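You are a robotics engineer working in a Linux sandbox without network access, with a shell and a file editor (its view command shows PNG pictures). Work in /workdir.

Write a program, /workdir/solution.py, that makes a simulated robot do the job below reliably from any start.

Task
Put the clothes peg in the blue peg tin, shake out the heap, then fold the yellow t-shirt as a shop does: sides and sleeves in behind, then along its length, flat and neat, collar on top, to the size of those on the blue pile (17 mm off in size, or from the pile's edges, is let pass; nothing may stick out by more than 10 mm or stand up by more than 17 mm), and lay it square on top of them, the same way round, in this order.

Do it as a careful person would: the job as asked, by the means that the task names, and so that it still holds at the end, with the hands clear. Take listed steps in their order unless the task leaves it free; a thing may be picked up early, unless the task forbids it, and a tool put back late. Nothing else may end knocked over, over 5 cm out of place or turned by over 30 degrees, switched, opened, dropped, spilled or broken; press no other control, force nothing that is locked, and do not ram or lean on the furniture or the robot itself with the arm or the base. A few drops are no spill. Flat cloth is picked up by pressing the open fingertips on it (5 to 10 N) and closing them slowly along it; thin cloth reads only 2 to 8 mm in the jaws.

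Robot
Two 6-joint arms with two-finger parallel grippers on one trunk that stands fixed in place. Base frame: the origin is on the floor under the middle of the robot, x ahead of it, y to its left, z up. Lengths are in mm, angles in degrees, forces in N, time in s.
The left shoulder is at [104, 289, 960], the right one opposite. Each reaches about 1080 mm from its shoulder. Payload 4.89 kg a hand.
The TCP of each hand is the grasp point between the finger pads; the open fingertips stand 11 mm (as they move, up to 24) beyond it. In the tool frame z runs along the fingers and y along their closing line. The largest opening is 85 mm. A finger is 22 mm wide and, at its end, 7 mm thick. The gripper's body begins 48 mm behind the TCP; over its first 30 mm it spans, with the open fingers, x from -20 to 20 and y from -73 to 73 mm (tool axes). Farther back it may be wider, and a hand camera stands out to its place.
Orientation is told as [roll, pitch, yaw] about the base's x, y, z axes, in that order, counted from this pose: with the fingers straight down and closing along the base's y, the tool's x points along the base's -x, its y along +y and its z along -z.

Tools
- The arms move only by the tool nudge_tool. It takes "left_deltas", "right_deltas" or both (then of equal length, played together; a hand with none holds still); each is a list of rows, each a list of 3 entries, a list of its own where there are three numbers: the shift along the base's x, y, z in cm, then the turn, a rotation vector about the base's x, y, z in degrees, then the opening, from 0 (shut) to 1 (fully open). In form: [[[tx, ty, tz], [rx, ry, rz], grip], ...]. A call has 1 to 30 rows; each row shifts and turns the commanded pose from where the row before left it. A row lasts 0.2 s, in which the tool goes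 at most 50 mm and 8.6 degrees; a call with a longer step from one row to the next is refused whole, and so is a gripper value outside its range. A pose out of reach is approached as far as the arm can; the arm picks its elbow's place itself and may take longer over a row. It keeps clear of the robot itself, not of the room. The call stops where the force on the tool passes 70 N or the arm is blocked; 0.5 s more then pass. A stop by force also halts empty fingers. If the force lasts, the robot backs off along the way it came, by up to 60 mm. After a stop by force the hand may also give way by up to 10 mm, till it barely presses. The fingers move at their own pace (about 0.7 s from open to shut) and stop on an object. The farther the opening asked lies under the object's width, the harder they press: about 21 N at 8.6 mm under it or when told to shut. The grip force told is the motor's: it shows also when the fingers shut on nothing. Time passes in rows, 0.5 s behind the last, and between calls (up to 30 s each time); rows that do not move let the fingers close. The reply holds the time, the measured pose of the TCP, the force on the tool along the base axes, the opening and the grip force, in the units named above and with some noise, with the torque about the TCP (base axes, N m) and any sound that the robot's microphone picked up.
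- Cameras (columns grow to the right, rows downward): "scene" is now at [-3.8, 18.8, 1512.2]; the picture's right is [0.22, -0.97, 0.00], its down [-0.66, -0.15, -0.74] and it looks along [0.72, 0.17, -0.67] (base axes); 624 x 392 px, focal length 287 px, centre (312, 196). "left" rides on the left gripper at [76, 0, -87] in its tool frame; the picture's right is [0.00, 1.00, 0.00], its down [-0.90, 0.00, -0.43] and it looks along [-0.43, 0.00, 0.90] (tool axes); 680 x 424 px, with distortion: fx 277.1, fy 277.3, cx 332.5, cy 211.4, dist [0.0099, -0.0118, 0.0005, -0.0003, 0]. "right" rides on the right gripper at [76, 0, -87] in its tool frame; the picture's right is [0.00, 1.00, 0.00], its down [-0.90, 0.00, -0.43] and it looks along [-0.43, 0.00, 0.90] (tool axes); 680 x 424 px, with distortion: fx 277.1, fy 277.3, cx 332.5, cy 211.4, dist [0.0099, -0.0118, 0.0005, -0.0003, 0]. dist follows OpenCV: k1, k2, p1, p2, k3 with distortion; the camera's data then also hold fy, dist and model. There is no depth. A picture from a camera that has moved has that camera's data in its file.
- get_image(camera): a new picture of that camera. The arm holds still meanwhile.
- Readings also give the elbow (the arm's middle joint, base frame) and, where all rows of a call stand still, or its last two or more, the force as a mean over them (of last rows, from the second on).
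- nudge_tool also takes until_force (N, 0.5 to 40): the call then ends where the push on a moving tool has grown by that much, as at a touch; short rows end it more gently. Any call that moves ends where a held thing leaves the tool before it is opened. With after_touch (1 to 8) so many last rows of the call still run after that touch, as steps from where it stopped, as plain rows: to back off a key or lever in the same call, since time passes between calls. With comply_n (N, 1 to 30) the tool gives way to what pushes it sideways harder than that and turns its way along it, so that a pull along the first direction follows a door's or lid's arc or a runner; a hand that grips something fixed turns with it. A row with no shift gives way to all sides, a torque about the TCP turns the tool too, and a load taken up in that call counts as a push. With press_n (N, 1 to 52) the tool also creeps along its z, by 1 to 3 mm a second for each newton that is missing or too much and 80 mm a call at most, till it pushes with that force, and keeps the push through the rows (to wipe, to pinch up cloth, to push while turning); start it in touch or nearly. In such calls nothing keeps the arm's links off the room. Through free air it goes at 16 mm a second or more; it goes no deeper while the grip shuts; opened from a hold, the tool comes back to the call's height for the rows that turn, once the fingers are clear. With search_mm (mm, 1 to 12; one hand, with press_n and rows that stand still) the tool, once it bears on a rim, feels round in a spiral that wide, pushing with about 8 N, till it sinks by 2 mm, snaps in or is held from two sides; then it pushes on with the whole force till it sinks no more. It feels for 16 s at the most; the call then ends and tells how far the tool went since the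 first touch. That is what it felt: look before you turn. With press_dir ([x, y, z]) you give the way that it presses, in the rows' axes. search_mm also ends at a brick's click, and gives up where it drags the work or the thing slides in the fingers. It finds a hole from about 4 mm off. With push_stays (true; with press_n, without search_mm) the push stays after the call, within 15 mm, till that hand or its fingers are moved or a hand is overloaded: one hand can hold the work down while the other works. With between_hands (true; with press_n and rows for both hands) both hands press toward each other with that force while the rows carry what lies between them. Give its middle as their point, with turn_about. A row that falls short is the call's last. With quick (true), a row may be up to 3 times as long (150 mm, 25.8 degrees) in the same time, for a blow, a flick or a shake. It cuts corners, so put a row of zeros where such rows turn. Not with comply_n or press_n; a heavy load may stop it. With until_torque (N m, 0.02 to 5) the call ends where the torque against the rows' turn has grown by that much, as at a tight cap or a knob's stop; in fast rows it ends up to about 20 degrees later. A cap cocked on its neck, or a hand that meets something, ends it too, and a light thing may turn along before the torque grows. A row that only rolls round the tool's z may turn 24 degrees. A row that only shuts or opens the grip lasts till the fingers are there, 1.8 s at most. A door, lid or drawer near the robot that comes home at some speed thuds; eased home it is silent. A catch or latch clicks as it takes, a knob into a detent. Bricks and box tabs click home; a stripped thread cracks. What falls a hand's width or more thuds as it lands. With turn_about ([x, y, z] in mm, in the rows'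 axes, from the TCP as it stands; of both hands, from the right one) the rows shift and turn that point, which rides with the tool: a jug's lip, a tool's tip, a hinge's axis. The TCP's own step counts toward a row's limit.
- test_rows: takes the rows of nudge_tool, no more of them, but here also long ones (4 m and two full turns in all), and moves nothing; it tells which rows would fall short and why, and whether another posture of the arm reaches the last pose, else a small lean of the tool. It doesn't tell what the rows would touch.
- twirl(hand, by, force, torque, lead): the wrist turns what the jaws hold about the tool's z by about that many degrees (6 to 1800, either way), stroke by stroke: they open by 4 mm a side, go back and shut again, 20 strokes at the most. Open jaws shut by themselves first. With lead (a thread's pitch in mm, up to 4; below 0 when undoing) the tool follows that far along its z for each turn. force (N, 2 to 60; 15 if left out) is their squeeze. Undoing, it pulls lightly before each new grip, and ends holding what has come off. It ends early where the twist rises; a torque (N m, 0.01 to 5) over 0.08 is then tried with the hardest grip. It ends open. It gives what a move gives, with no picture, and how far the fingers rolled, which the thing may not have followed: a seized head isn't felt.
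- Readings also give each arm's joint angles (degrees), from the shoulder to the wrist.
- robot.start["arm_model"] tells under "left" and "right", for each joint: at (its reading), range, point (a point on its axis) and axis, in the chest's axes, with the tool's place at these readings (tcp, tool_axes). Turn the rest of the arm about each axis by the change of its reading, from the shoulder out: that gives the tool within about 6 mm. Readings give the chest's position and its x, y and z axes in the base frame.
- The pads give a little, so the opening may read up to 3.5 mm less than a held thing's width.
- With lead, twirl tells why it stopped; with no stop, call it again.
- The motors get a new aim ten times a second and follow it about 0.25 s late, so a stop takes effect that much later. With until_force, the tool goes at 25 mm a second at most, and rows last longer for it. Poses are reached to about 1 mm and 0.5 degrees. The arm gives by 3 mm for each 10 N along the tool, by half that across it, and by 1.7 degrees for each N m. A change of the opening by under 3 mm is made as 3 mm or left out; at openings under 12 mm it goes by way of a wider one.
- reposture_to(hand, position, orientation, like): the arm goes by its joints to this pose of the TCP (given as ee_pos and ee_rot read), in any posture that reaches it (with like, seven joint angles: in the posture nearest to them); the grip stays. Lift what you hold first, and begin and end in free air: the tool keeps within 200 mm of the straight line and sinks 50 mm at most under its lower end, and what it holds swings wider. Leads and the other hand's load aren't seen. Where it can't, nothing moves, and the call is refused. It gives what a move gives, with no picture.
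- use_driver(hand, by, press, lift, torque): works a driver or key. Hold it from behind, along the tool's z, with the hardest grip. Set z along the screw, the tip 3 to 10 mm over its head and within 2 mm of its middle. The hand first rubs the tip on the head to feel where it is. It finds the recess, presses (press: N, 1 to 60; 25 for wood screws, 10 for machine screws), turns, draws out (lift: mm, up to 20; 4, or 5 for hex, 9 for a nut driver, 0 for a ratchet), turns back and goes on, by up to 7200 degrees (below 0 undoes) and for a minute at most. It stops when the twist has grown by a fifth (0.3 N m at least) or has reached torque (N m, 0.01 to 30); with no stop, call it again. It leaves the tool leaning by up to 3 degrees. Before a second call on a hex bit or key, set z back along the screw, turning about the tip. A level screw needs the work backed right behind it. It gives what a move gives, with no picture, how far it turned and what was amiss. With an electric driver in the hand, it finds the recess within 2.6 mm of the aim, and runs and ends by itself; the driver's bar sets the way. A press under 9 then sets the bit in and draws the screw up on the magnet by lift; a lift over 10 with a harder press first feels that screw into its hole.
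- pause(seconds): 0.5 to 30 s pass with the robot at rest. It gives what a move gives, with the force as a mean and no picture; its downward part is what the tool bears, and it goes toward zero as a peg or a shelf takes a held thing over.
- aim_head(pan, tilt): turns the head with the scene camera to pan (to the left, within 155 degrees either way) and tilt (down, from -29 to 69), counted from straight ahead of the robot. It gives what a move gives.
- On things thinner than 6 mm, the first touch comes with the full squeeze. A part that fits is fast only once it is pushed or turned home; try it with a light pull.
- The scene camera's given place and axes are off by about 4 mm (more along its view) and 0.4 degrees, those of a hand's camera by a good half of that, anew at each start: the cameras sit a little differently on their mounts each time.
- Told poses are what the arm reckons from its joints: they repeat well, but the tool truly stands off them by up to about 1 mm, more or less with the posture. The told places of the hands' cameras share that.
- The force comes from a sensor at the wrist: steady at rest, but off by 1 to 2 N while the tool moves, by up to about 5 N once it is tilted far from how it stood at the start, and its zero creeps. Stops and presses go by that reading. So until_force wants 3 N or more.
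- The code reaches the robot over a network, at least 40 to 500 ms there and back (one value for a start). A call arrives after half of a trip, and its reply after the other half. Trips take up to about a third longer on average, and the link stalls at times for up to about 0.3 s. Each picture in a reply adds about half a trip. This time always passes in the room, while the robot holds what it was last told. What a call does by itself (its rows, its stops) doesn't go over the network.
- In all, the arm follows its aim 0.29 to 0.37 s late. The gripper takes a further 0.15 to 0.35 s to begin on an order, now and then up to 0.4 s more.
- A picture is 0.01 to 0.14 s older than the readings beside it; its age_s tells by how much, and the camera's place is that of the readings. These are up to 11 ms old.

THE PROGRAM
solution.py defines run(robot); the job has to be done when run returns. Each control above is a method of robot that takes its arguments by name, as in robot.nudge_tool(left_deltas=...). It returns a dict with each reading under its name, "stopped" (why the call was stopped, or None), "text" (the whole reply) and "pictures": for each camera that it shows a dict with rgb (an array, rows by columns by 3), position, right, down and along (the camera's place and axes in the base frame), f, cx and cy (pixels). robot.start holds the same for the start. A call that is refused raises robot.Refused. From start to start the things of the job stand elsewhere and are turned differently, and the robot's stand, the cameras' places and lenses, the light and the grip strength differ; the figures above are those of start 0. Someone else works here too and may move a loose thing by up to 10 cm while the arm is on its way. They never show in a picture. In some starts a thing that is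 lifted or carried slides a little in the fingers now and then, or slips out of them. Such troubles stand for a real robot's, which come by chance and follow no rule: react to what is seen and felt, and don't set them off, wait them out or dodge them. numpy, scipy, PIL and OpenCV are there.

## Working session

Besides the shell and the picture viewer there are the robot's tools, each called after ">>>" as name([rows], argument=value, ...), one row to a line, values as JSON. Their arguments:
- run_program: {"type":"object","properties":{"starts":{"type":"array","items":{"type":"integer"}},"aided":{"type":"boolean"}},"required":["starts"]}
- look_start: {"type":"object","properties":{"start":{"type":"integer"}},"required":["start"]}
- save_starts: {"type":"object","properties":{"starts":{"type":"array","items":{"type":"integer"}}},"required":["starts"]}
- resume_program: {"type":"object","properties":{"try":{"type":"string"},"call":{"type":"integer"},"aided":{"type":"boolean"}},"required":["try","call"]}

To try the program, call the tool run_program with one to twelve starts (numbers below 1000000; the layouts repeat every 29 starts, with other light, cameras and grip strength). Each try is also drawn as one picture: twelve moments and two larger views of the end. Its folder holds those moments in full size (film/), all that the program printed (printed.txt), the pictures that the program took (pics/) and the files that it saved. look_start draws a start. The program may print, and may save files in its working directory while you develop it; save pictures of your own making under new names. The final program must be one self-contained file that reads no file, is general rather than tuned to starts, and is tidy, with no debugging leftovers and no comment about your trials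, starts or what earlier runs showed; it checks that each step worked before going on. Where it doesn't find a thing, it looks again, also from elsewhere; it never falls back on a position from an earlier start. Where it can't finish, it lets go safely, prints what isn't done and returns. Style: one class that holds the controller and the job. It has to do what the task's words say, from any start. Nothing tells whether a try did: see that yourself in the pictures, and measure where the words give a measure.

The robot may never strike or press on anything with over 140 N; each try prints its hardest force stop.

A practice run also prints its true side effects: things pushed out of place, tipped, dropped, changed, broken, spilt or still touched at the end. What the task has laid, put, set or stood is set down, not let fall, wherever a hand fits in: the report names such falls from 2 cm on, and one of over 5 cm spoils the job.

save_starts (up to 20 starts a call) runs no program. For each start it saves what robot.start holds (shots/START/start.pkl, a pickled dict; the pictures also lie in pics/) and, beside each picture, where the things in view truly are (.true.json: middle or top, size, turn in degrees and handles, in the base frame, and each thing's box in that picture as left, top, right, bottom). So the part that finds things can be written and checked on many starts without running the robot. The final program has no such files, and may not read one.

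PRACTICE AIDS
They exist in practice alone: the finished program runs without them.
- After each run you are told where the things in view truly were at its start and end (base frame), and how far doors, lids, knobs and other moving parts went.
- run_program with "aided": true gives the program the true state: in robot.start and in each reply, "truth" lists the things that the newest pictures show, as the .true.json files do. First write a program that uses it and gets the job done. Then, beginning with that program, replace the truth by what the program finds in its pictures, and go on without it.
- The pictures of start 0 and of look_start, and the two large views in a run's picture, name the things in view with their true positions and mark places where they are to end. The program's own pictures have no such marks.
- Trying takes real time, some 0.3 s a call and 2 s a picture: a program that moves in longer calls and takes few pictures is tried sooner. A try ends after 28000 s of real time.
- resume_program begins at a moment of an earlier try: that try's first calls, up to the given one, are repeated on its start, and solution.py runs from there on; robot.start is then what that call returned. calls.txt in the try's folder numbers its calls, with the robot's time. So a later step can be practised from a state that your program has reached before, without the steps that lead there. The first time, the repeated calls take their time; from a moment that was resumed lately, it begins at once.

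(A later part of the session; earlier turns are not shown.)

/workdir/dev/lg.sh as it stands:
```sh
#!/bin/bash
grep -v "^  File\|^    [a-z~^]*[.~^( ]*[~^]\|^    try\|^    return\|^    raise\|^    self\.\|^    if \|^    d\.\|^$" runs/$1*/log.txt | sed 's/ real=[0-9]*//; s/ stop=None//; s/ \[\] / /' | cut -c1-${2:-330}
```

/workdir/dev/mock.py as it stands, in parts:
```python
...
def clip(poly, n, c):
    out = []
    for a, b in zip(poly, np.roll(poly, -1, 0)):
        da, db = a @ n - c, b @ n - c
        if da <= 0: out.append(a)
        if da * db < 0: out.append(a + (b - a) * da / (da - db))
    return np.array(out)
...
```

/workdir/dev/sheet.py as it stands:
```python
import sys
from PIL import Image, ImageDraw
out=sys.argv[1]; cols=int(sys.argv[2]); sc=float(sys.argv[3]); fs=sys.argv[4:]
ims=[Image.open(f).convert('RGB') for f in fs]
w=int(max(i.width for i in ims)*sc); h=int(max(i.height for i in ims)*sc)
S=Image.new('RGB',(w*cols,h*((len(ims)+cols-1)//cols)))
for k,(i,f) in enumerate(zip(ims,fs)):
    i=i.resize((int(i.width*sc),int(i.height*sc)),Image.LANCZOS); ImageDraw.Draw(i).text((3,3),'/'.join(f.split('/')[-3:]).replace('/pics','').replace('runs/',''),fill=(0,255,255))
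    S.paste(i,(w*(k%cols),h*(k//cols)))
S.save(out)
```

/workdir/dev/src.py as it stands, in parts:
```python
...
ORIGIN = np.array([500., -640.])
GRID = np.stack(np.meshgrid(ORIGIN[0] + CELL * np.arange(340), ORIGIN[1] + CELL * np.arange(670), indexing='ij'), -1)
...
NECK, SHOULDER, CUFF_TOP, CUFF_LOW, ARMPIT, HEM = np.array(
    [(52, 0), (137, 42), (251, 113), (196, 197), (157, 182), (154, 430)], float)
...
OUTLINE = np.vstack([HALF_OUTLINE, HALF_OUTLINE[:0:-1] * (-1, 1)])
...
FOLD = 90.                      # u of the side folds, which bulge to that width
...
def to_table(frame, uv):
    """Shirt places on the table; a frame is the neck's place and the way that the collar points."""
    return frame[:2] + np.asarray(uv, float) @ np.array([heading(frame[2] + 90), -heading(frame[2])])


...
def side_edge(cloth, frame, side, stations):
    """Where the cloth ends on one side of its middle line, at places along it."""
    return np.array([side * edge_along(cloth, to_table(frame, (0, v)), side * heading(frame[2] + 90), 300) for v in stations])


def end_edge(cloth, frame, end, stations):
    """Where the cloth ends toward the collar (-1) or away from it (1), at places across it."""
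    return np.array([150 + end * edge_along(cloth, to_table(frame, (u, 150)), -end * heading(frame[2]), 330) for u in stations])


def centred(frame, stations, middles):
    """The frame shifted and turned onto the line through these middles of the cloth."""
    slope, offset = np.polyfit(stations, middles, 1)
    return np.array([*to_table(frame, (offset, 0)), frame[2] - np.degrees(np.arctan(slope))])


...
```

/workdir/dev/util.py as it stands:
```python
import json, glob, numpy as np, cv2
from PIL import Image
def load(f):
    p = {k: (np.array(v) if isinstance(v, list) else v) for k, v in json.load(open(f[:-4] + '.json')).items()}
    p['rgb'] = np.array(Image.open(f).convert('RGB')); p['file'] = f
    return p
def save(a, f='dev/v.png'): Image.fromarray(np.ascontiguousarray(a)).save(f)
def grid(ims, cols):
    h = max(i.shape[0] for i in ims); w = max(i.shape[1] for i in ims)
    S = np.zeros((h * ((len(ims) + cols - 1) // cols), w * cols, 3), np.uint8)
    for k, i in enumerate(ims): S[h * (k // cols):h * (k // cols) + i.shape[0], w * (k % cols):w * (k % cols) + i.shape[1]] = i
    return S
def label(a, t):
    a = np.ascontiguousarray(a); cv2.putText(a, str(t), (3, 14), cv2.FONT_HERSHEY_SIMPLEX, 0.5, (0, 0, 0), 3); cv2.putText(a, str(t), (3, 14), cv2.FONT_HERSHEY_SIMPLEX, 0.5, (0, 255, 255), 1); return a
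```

```bash
cd /workdir; bash dev/lg.sh 033 200 | head -30; python dev/sheet.py dev/v.png 3 0.9 $(ls runs/033_start2/pics/*.png | tail -7 | head -4) $(ls runs/033_start2/pics/*.png | tail -2)
```

```text
== see_strip [[1, -1]] {} t=0
n=1 t=211.5 rows=[1, 1] L [777.9, 218.9, 1094.0] F[-0.3, 0.0, -0.3] o=85.1 R [677.0, 0.4, 1093.7] F[0.4, 0.1, 0.1] o=85.1 
    TRUTH 2 {'camera': 'left'} {'corners': [[580.0, 134.0, 745.0], [556.0, -48.0, 746.0], [968.0, -51.0, 751.0], [972.0, 142.0, 749.0]], 'top_z': 766.0, 'own_corners': [[967.0, 115.0, 752.0], [955.0, 
    EXPECT a side is not folded straight [7.5, (0.0, 3.5), (-1.0, 12.5)]
    -> ['#', [539.3, 33.9, 180.7]]
== fold_length ['#', [539.3, 33.9, 180.7]] {} t=211
n=4 t=216.3 rows=[18, 18] L [502.2, 112.9, 732.3] F[-1.1, 0.0, -1.4] o=85.1 R [505.1, -38.7, 734.7] F[2.8, 4.0, 0.5] o=85.1 
n=5 t=219.4 rows=[11, 11] L [581.6, 110.9, 794.1] F[-0.4, -0.1, -1.8] o=85.1 R [582.9, -37.1, 793.3] F[3.3, 4.2, 0.2] o=85.1 
    TRUTH 6 {'camera': 'left'} {'corners': [[577.0, 130.0, 757.0], [560.0, -50.0, 764.0], [968.0, -51.0, 751.0], [972.0, 142.0, 749.0]], 'top_z': 771.0, 'own_corners': [[967.0, 115.0, 752.0], [955.0, 
    TRUTH 7 {'camera': 'right'} {'corners': [[576.0, 129.0, 757.0], [560.0, -50.0, 764.0], [968.0, -51.0, 751.0], [972.0, 142.0, 749.0]], 'top_z': 771.0, 'own_corners': [[967.0, 115.0, 752.0], [955.0,
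n=8 t=221.9 rows=[7, 7] L [561.5, 111.9, 761.6] F[-0.1, 0.0, -1.3] o=2.5 R [562.2, -38.0, 761.9] F[3.2, 4.4, 0.3] o=3.6 
    TRUTH 9 {'camera': 'left'} {'corners': [[581.0, 138.0, 755.0], [561.0, -51.0, 762.0], [968.0, -51.0, 751.0], [972.0, 142.0, 749.0]], 'top_z': 767.0, 'own_corners': [[967.0, 115.0, 752.0], [955.0, 
    TRUTH 10 {'camera': 'right'} {'corners': [[581.0, 138.0, 755.0], [561.0, -51.0, 762.0], [968.0, -51.0, 751.0], [972.0, 142.0, 749.0]], 'top_z': 767.0, 'own_corners': [[967.0, 115.0, 752.0], [955.0
n=11 t=228.0 rows=[25, 25] L [910.9, 114.6, 790.5] F[-0.7, -0.6, -0.3] o=2.5 R [907.4, -33.3, 789.8] F[0.9, 0.3, 0.1] o=3.2 
n=12 t=231.8 rows=[9, 9] L [970.8, 118.1, 837.3] F[-0.9, 0.3, -0.9] o=25.6 R [966.6, -32.8, 835.9] F[1.2, 1.5, -0.3] o=25.3 
n=13 t=235.4 rows=[14] L [718.3, 187.7, 1014.2] F[-0.3, -0.1, 0.0] o=85.1 R [966.5, -32.4, 836.1] F[0.9, 1.7, 0.4] o=25.3 
== find_pile {} t=235
n=14 t=239.2 rows=[15] L [718.8, 187.6, 1014.2] F[-0.4, -0.3, -0.6] o=85.1 R [760.4, -299.4, 1074.2] F[0.6, 0.6, -0.2] o=84.7 
    TRUTH 15 {'camera': 'right'} {'corners': [[735.0, 130.0, 768.0], [728.0, -59.0, 748.0], [947.0, -46.0, 753.0], [930.0, 134.0, 762.0]], 'top_z': 778.0, 'own_corners': [[922.0, 101.0, 751.0], [900.0
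    -> [839.5, -299.8, -3.7]
== see_packet [0.0, 14.0] {'left': [720, 190, 250], 'right': [700, -50, 250]} t=239
n=16 t=241.2 rows=[6, 6] L [718.5, 187.8, 1014.3] F[-0.8, -0.3, -0.3] o=85.1 R [696.7, -49.9, 1014.3] F[0.9, 0.0, -0.2] o=84.7 
    EXPECT the folded shirt is off in size [9.5, -0.25]
    EXPECT the folded shirt is not neat [4.26, -0.21, -9.66]
    -> ['#', [956.6, 37.1, -0.4], 228.75]
```

View /workdir/dev/v.png

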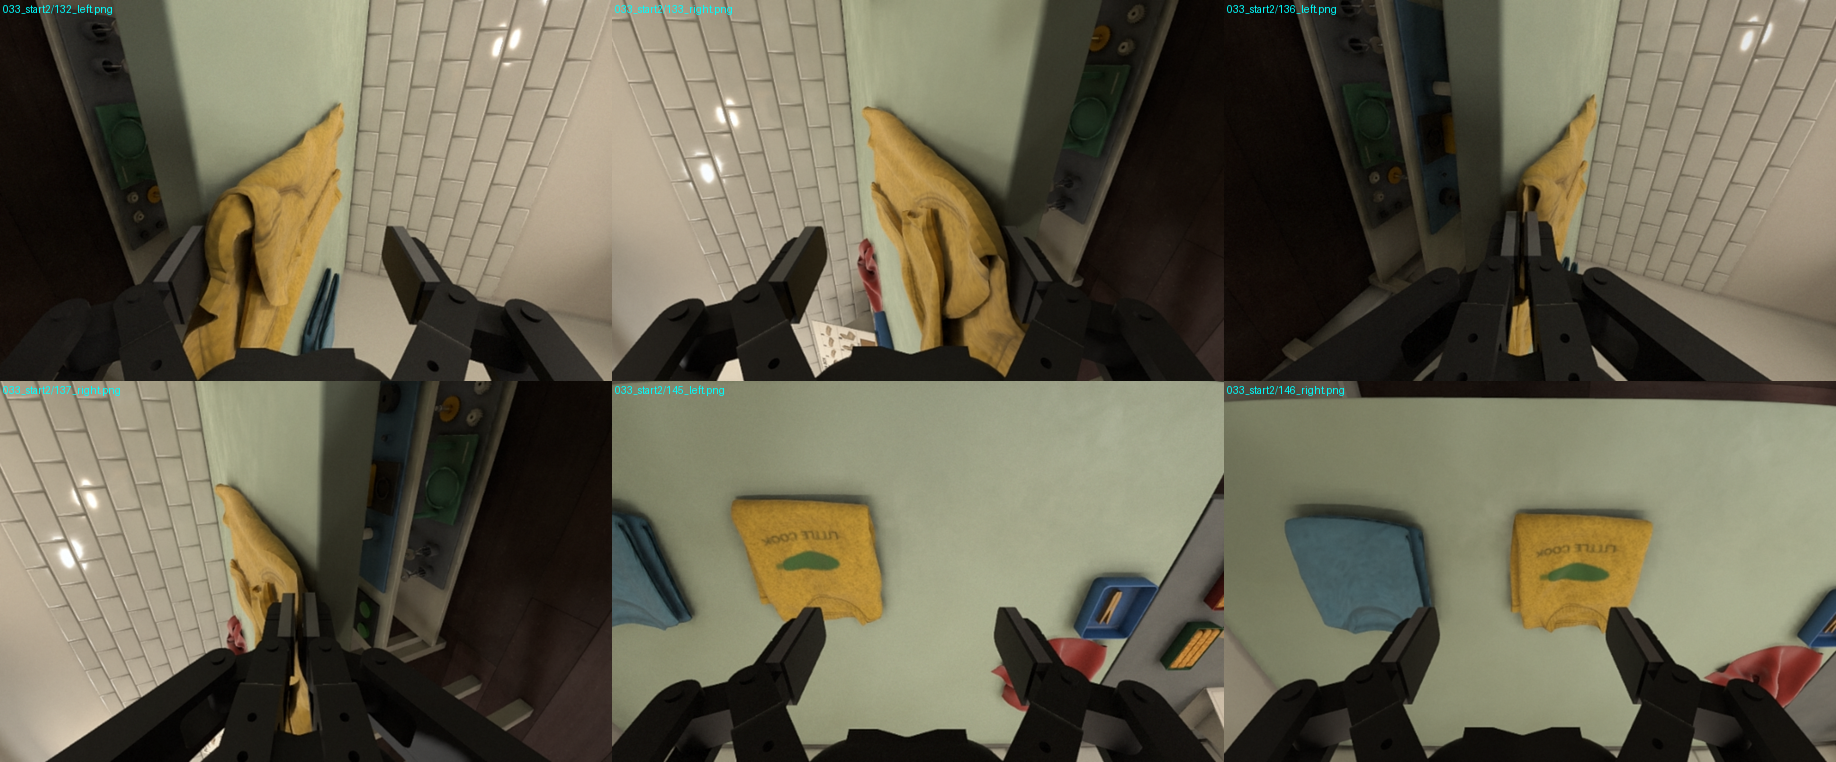

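```bash
cd /workdir && cat > dev/t27.py <<'EOF'
import sys,re; sys.path.insert(0,'/workdir')
exec(open('dev/util.py').read()); exec(open('dev/src.py').read())
rows=[]
for d in sorted(glob.glob(f'runs/{sys.argv[1]}_start*'), key=lambda f: int(re.search(r'start(\d+)', f)[1])):
    for f in sorted(glob.glob(d+'/look_*.npz')):
        z=np.load(f); st=str(z['stage'])
        if st not in ('fold_first_side','fold_second_side'): continue
        cloth=z['cloth']
        frame = np.array([545., GRID[cloth][:, 1].min() + 100, 180.]); stations = np.arange(90., 381., 15.)
        frame = centred(frame, stations, side_edge(cloth, frame, 1, stations) - FOLD)
        hem = end_edge(cloth, frame, 1, range(-70, 71, 20))
        frame = np.array([*to_table(frame, (0, np.median(hem) - HEM[1])), frame[2]])
        im=z['im'].astype(np.float32); im=np.clip(im*min(2.2,200/np.median(im[cloth][:,0])),0,255).astype(np.uint8)
        im=cv2.resize(im,None,fx=2,fy=2,interpolation=cv2.INTER_CUBIC)
        P=to_table(frame,OUTLINE); cv2.polylines(im,[np.round((P-ORIGIN)[:,::-1]+.5).astype(np.int32)],True,(255,0,0),1)
        if len(rows)<24: rows.append(label(im[20:520,560:960][::-1,::-1].copy(),d[-2:]+st[5:8]))
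save(grid(rows[:16],6))
EOF
python dev/t27.py 032
```

```text
(no output)
```

View /workdir/dev/v.png

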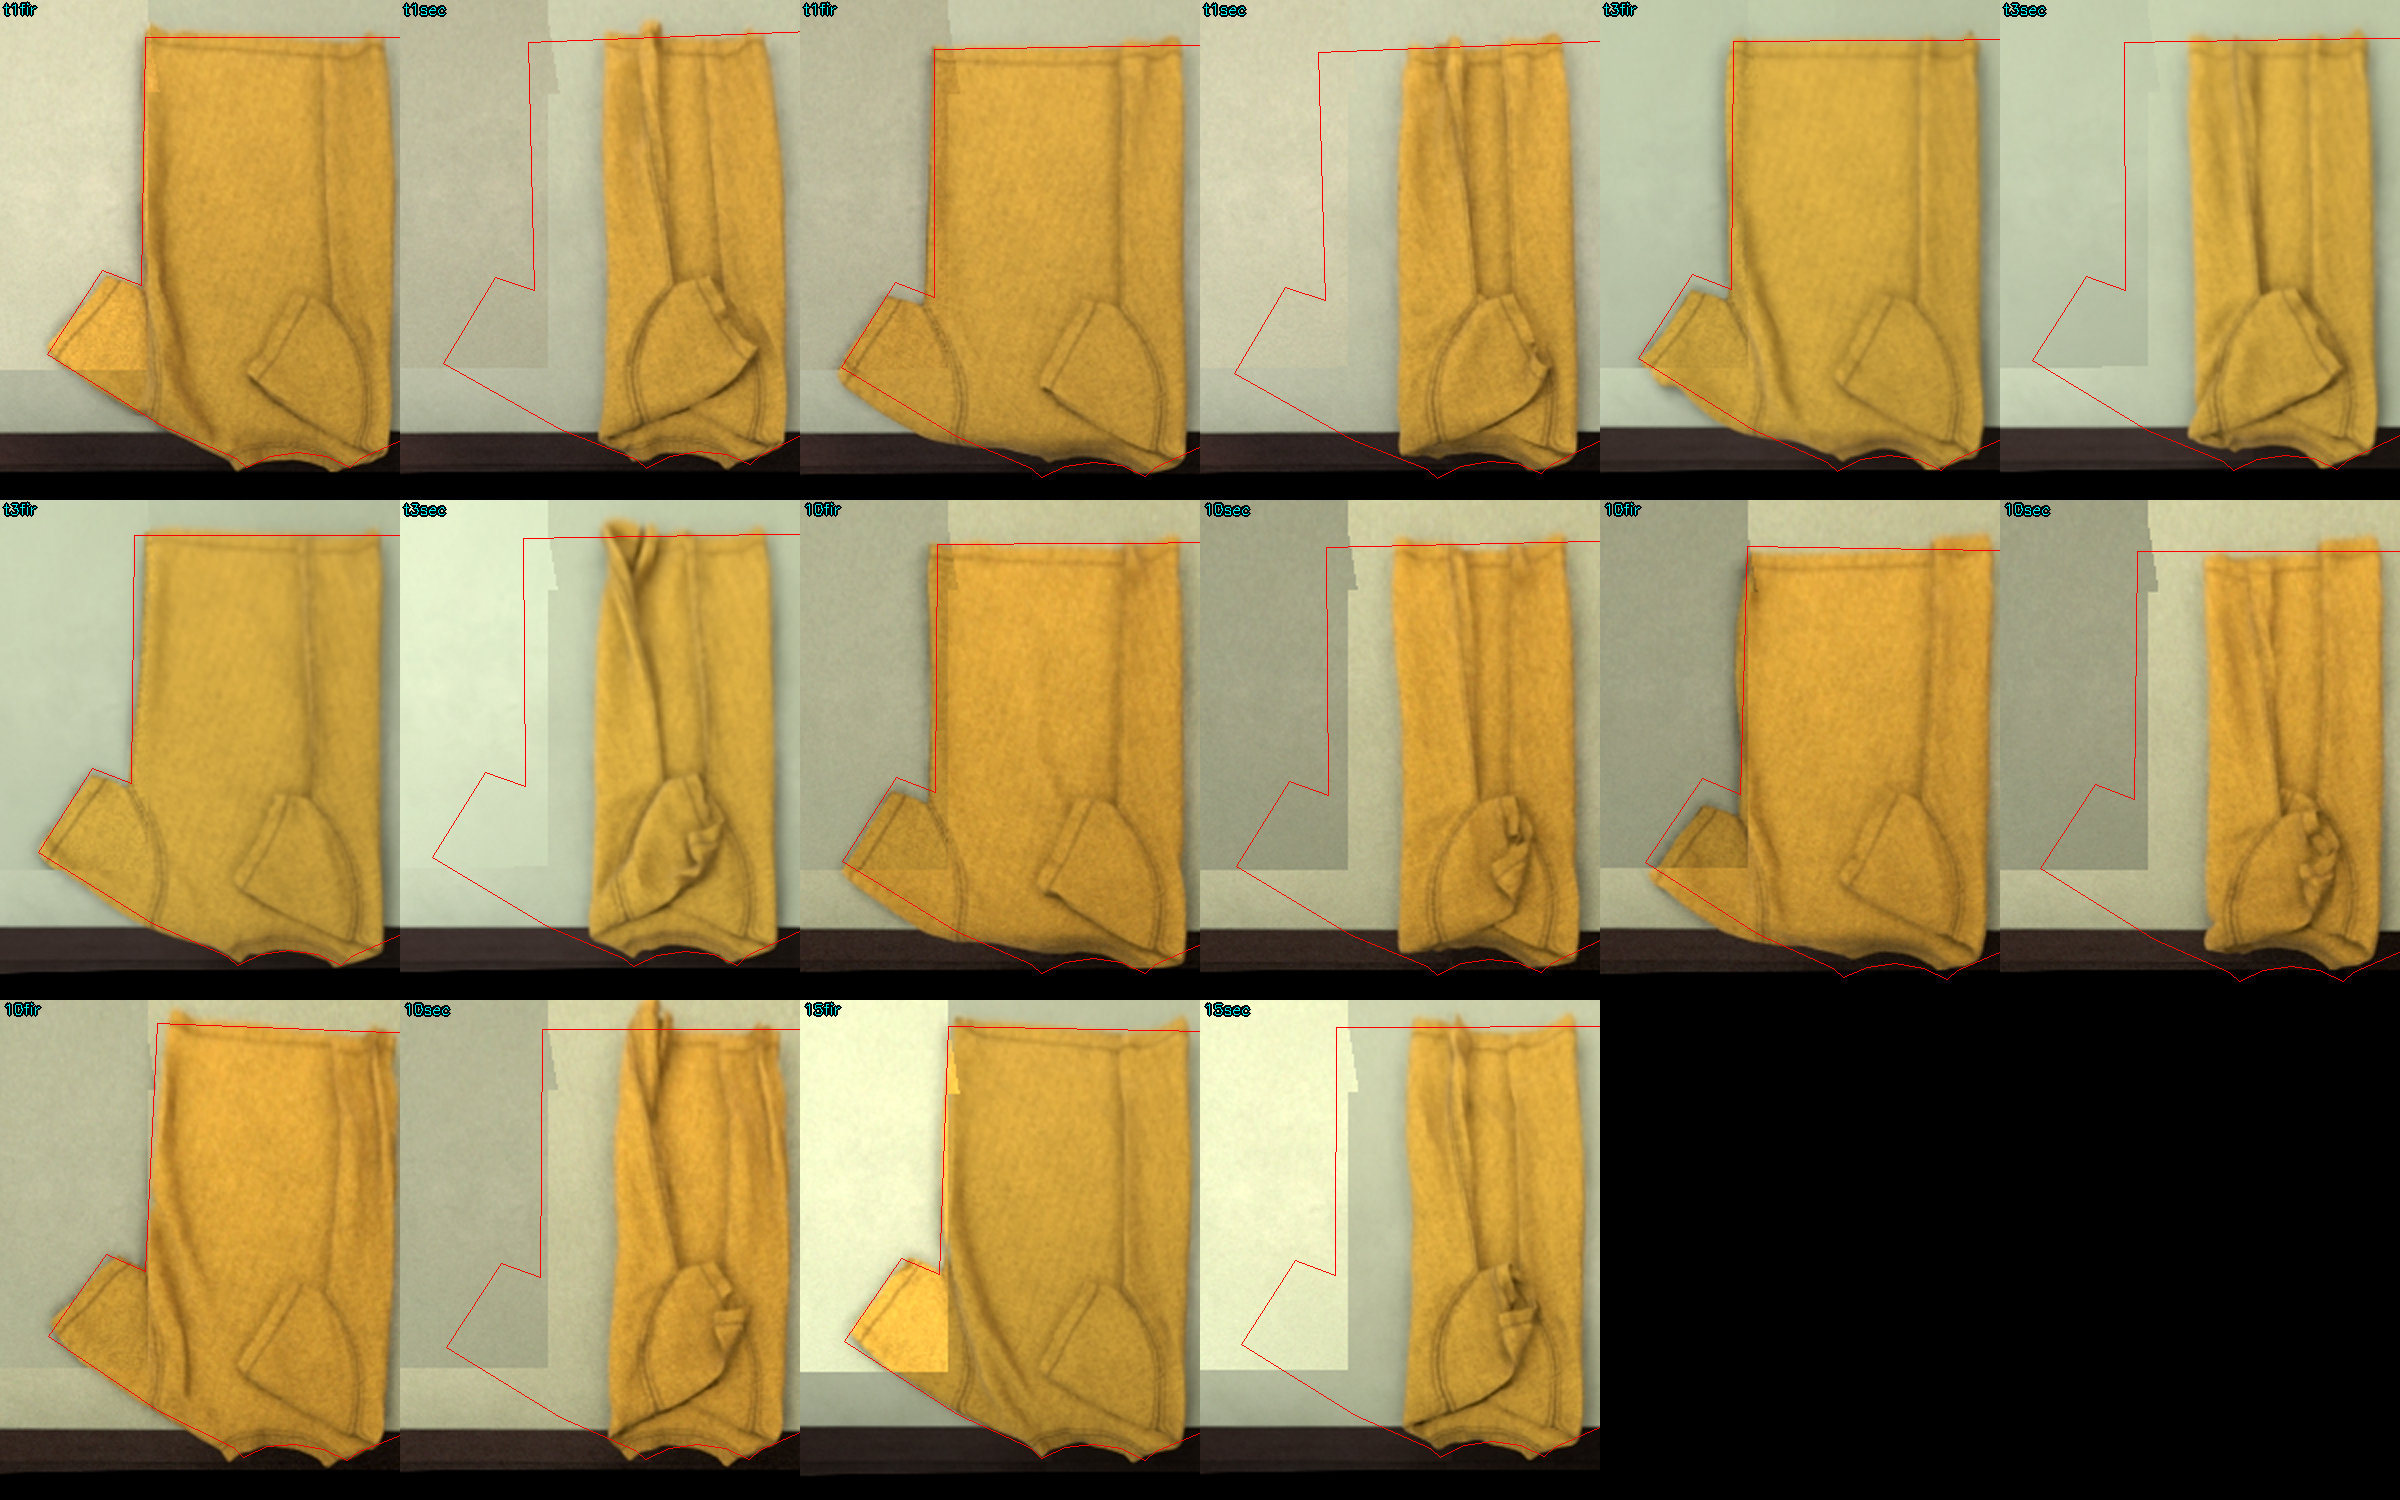

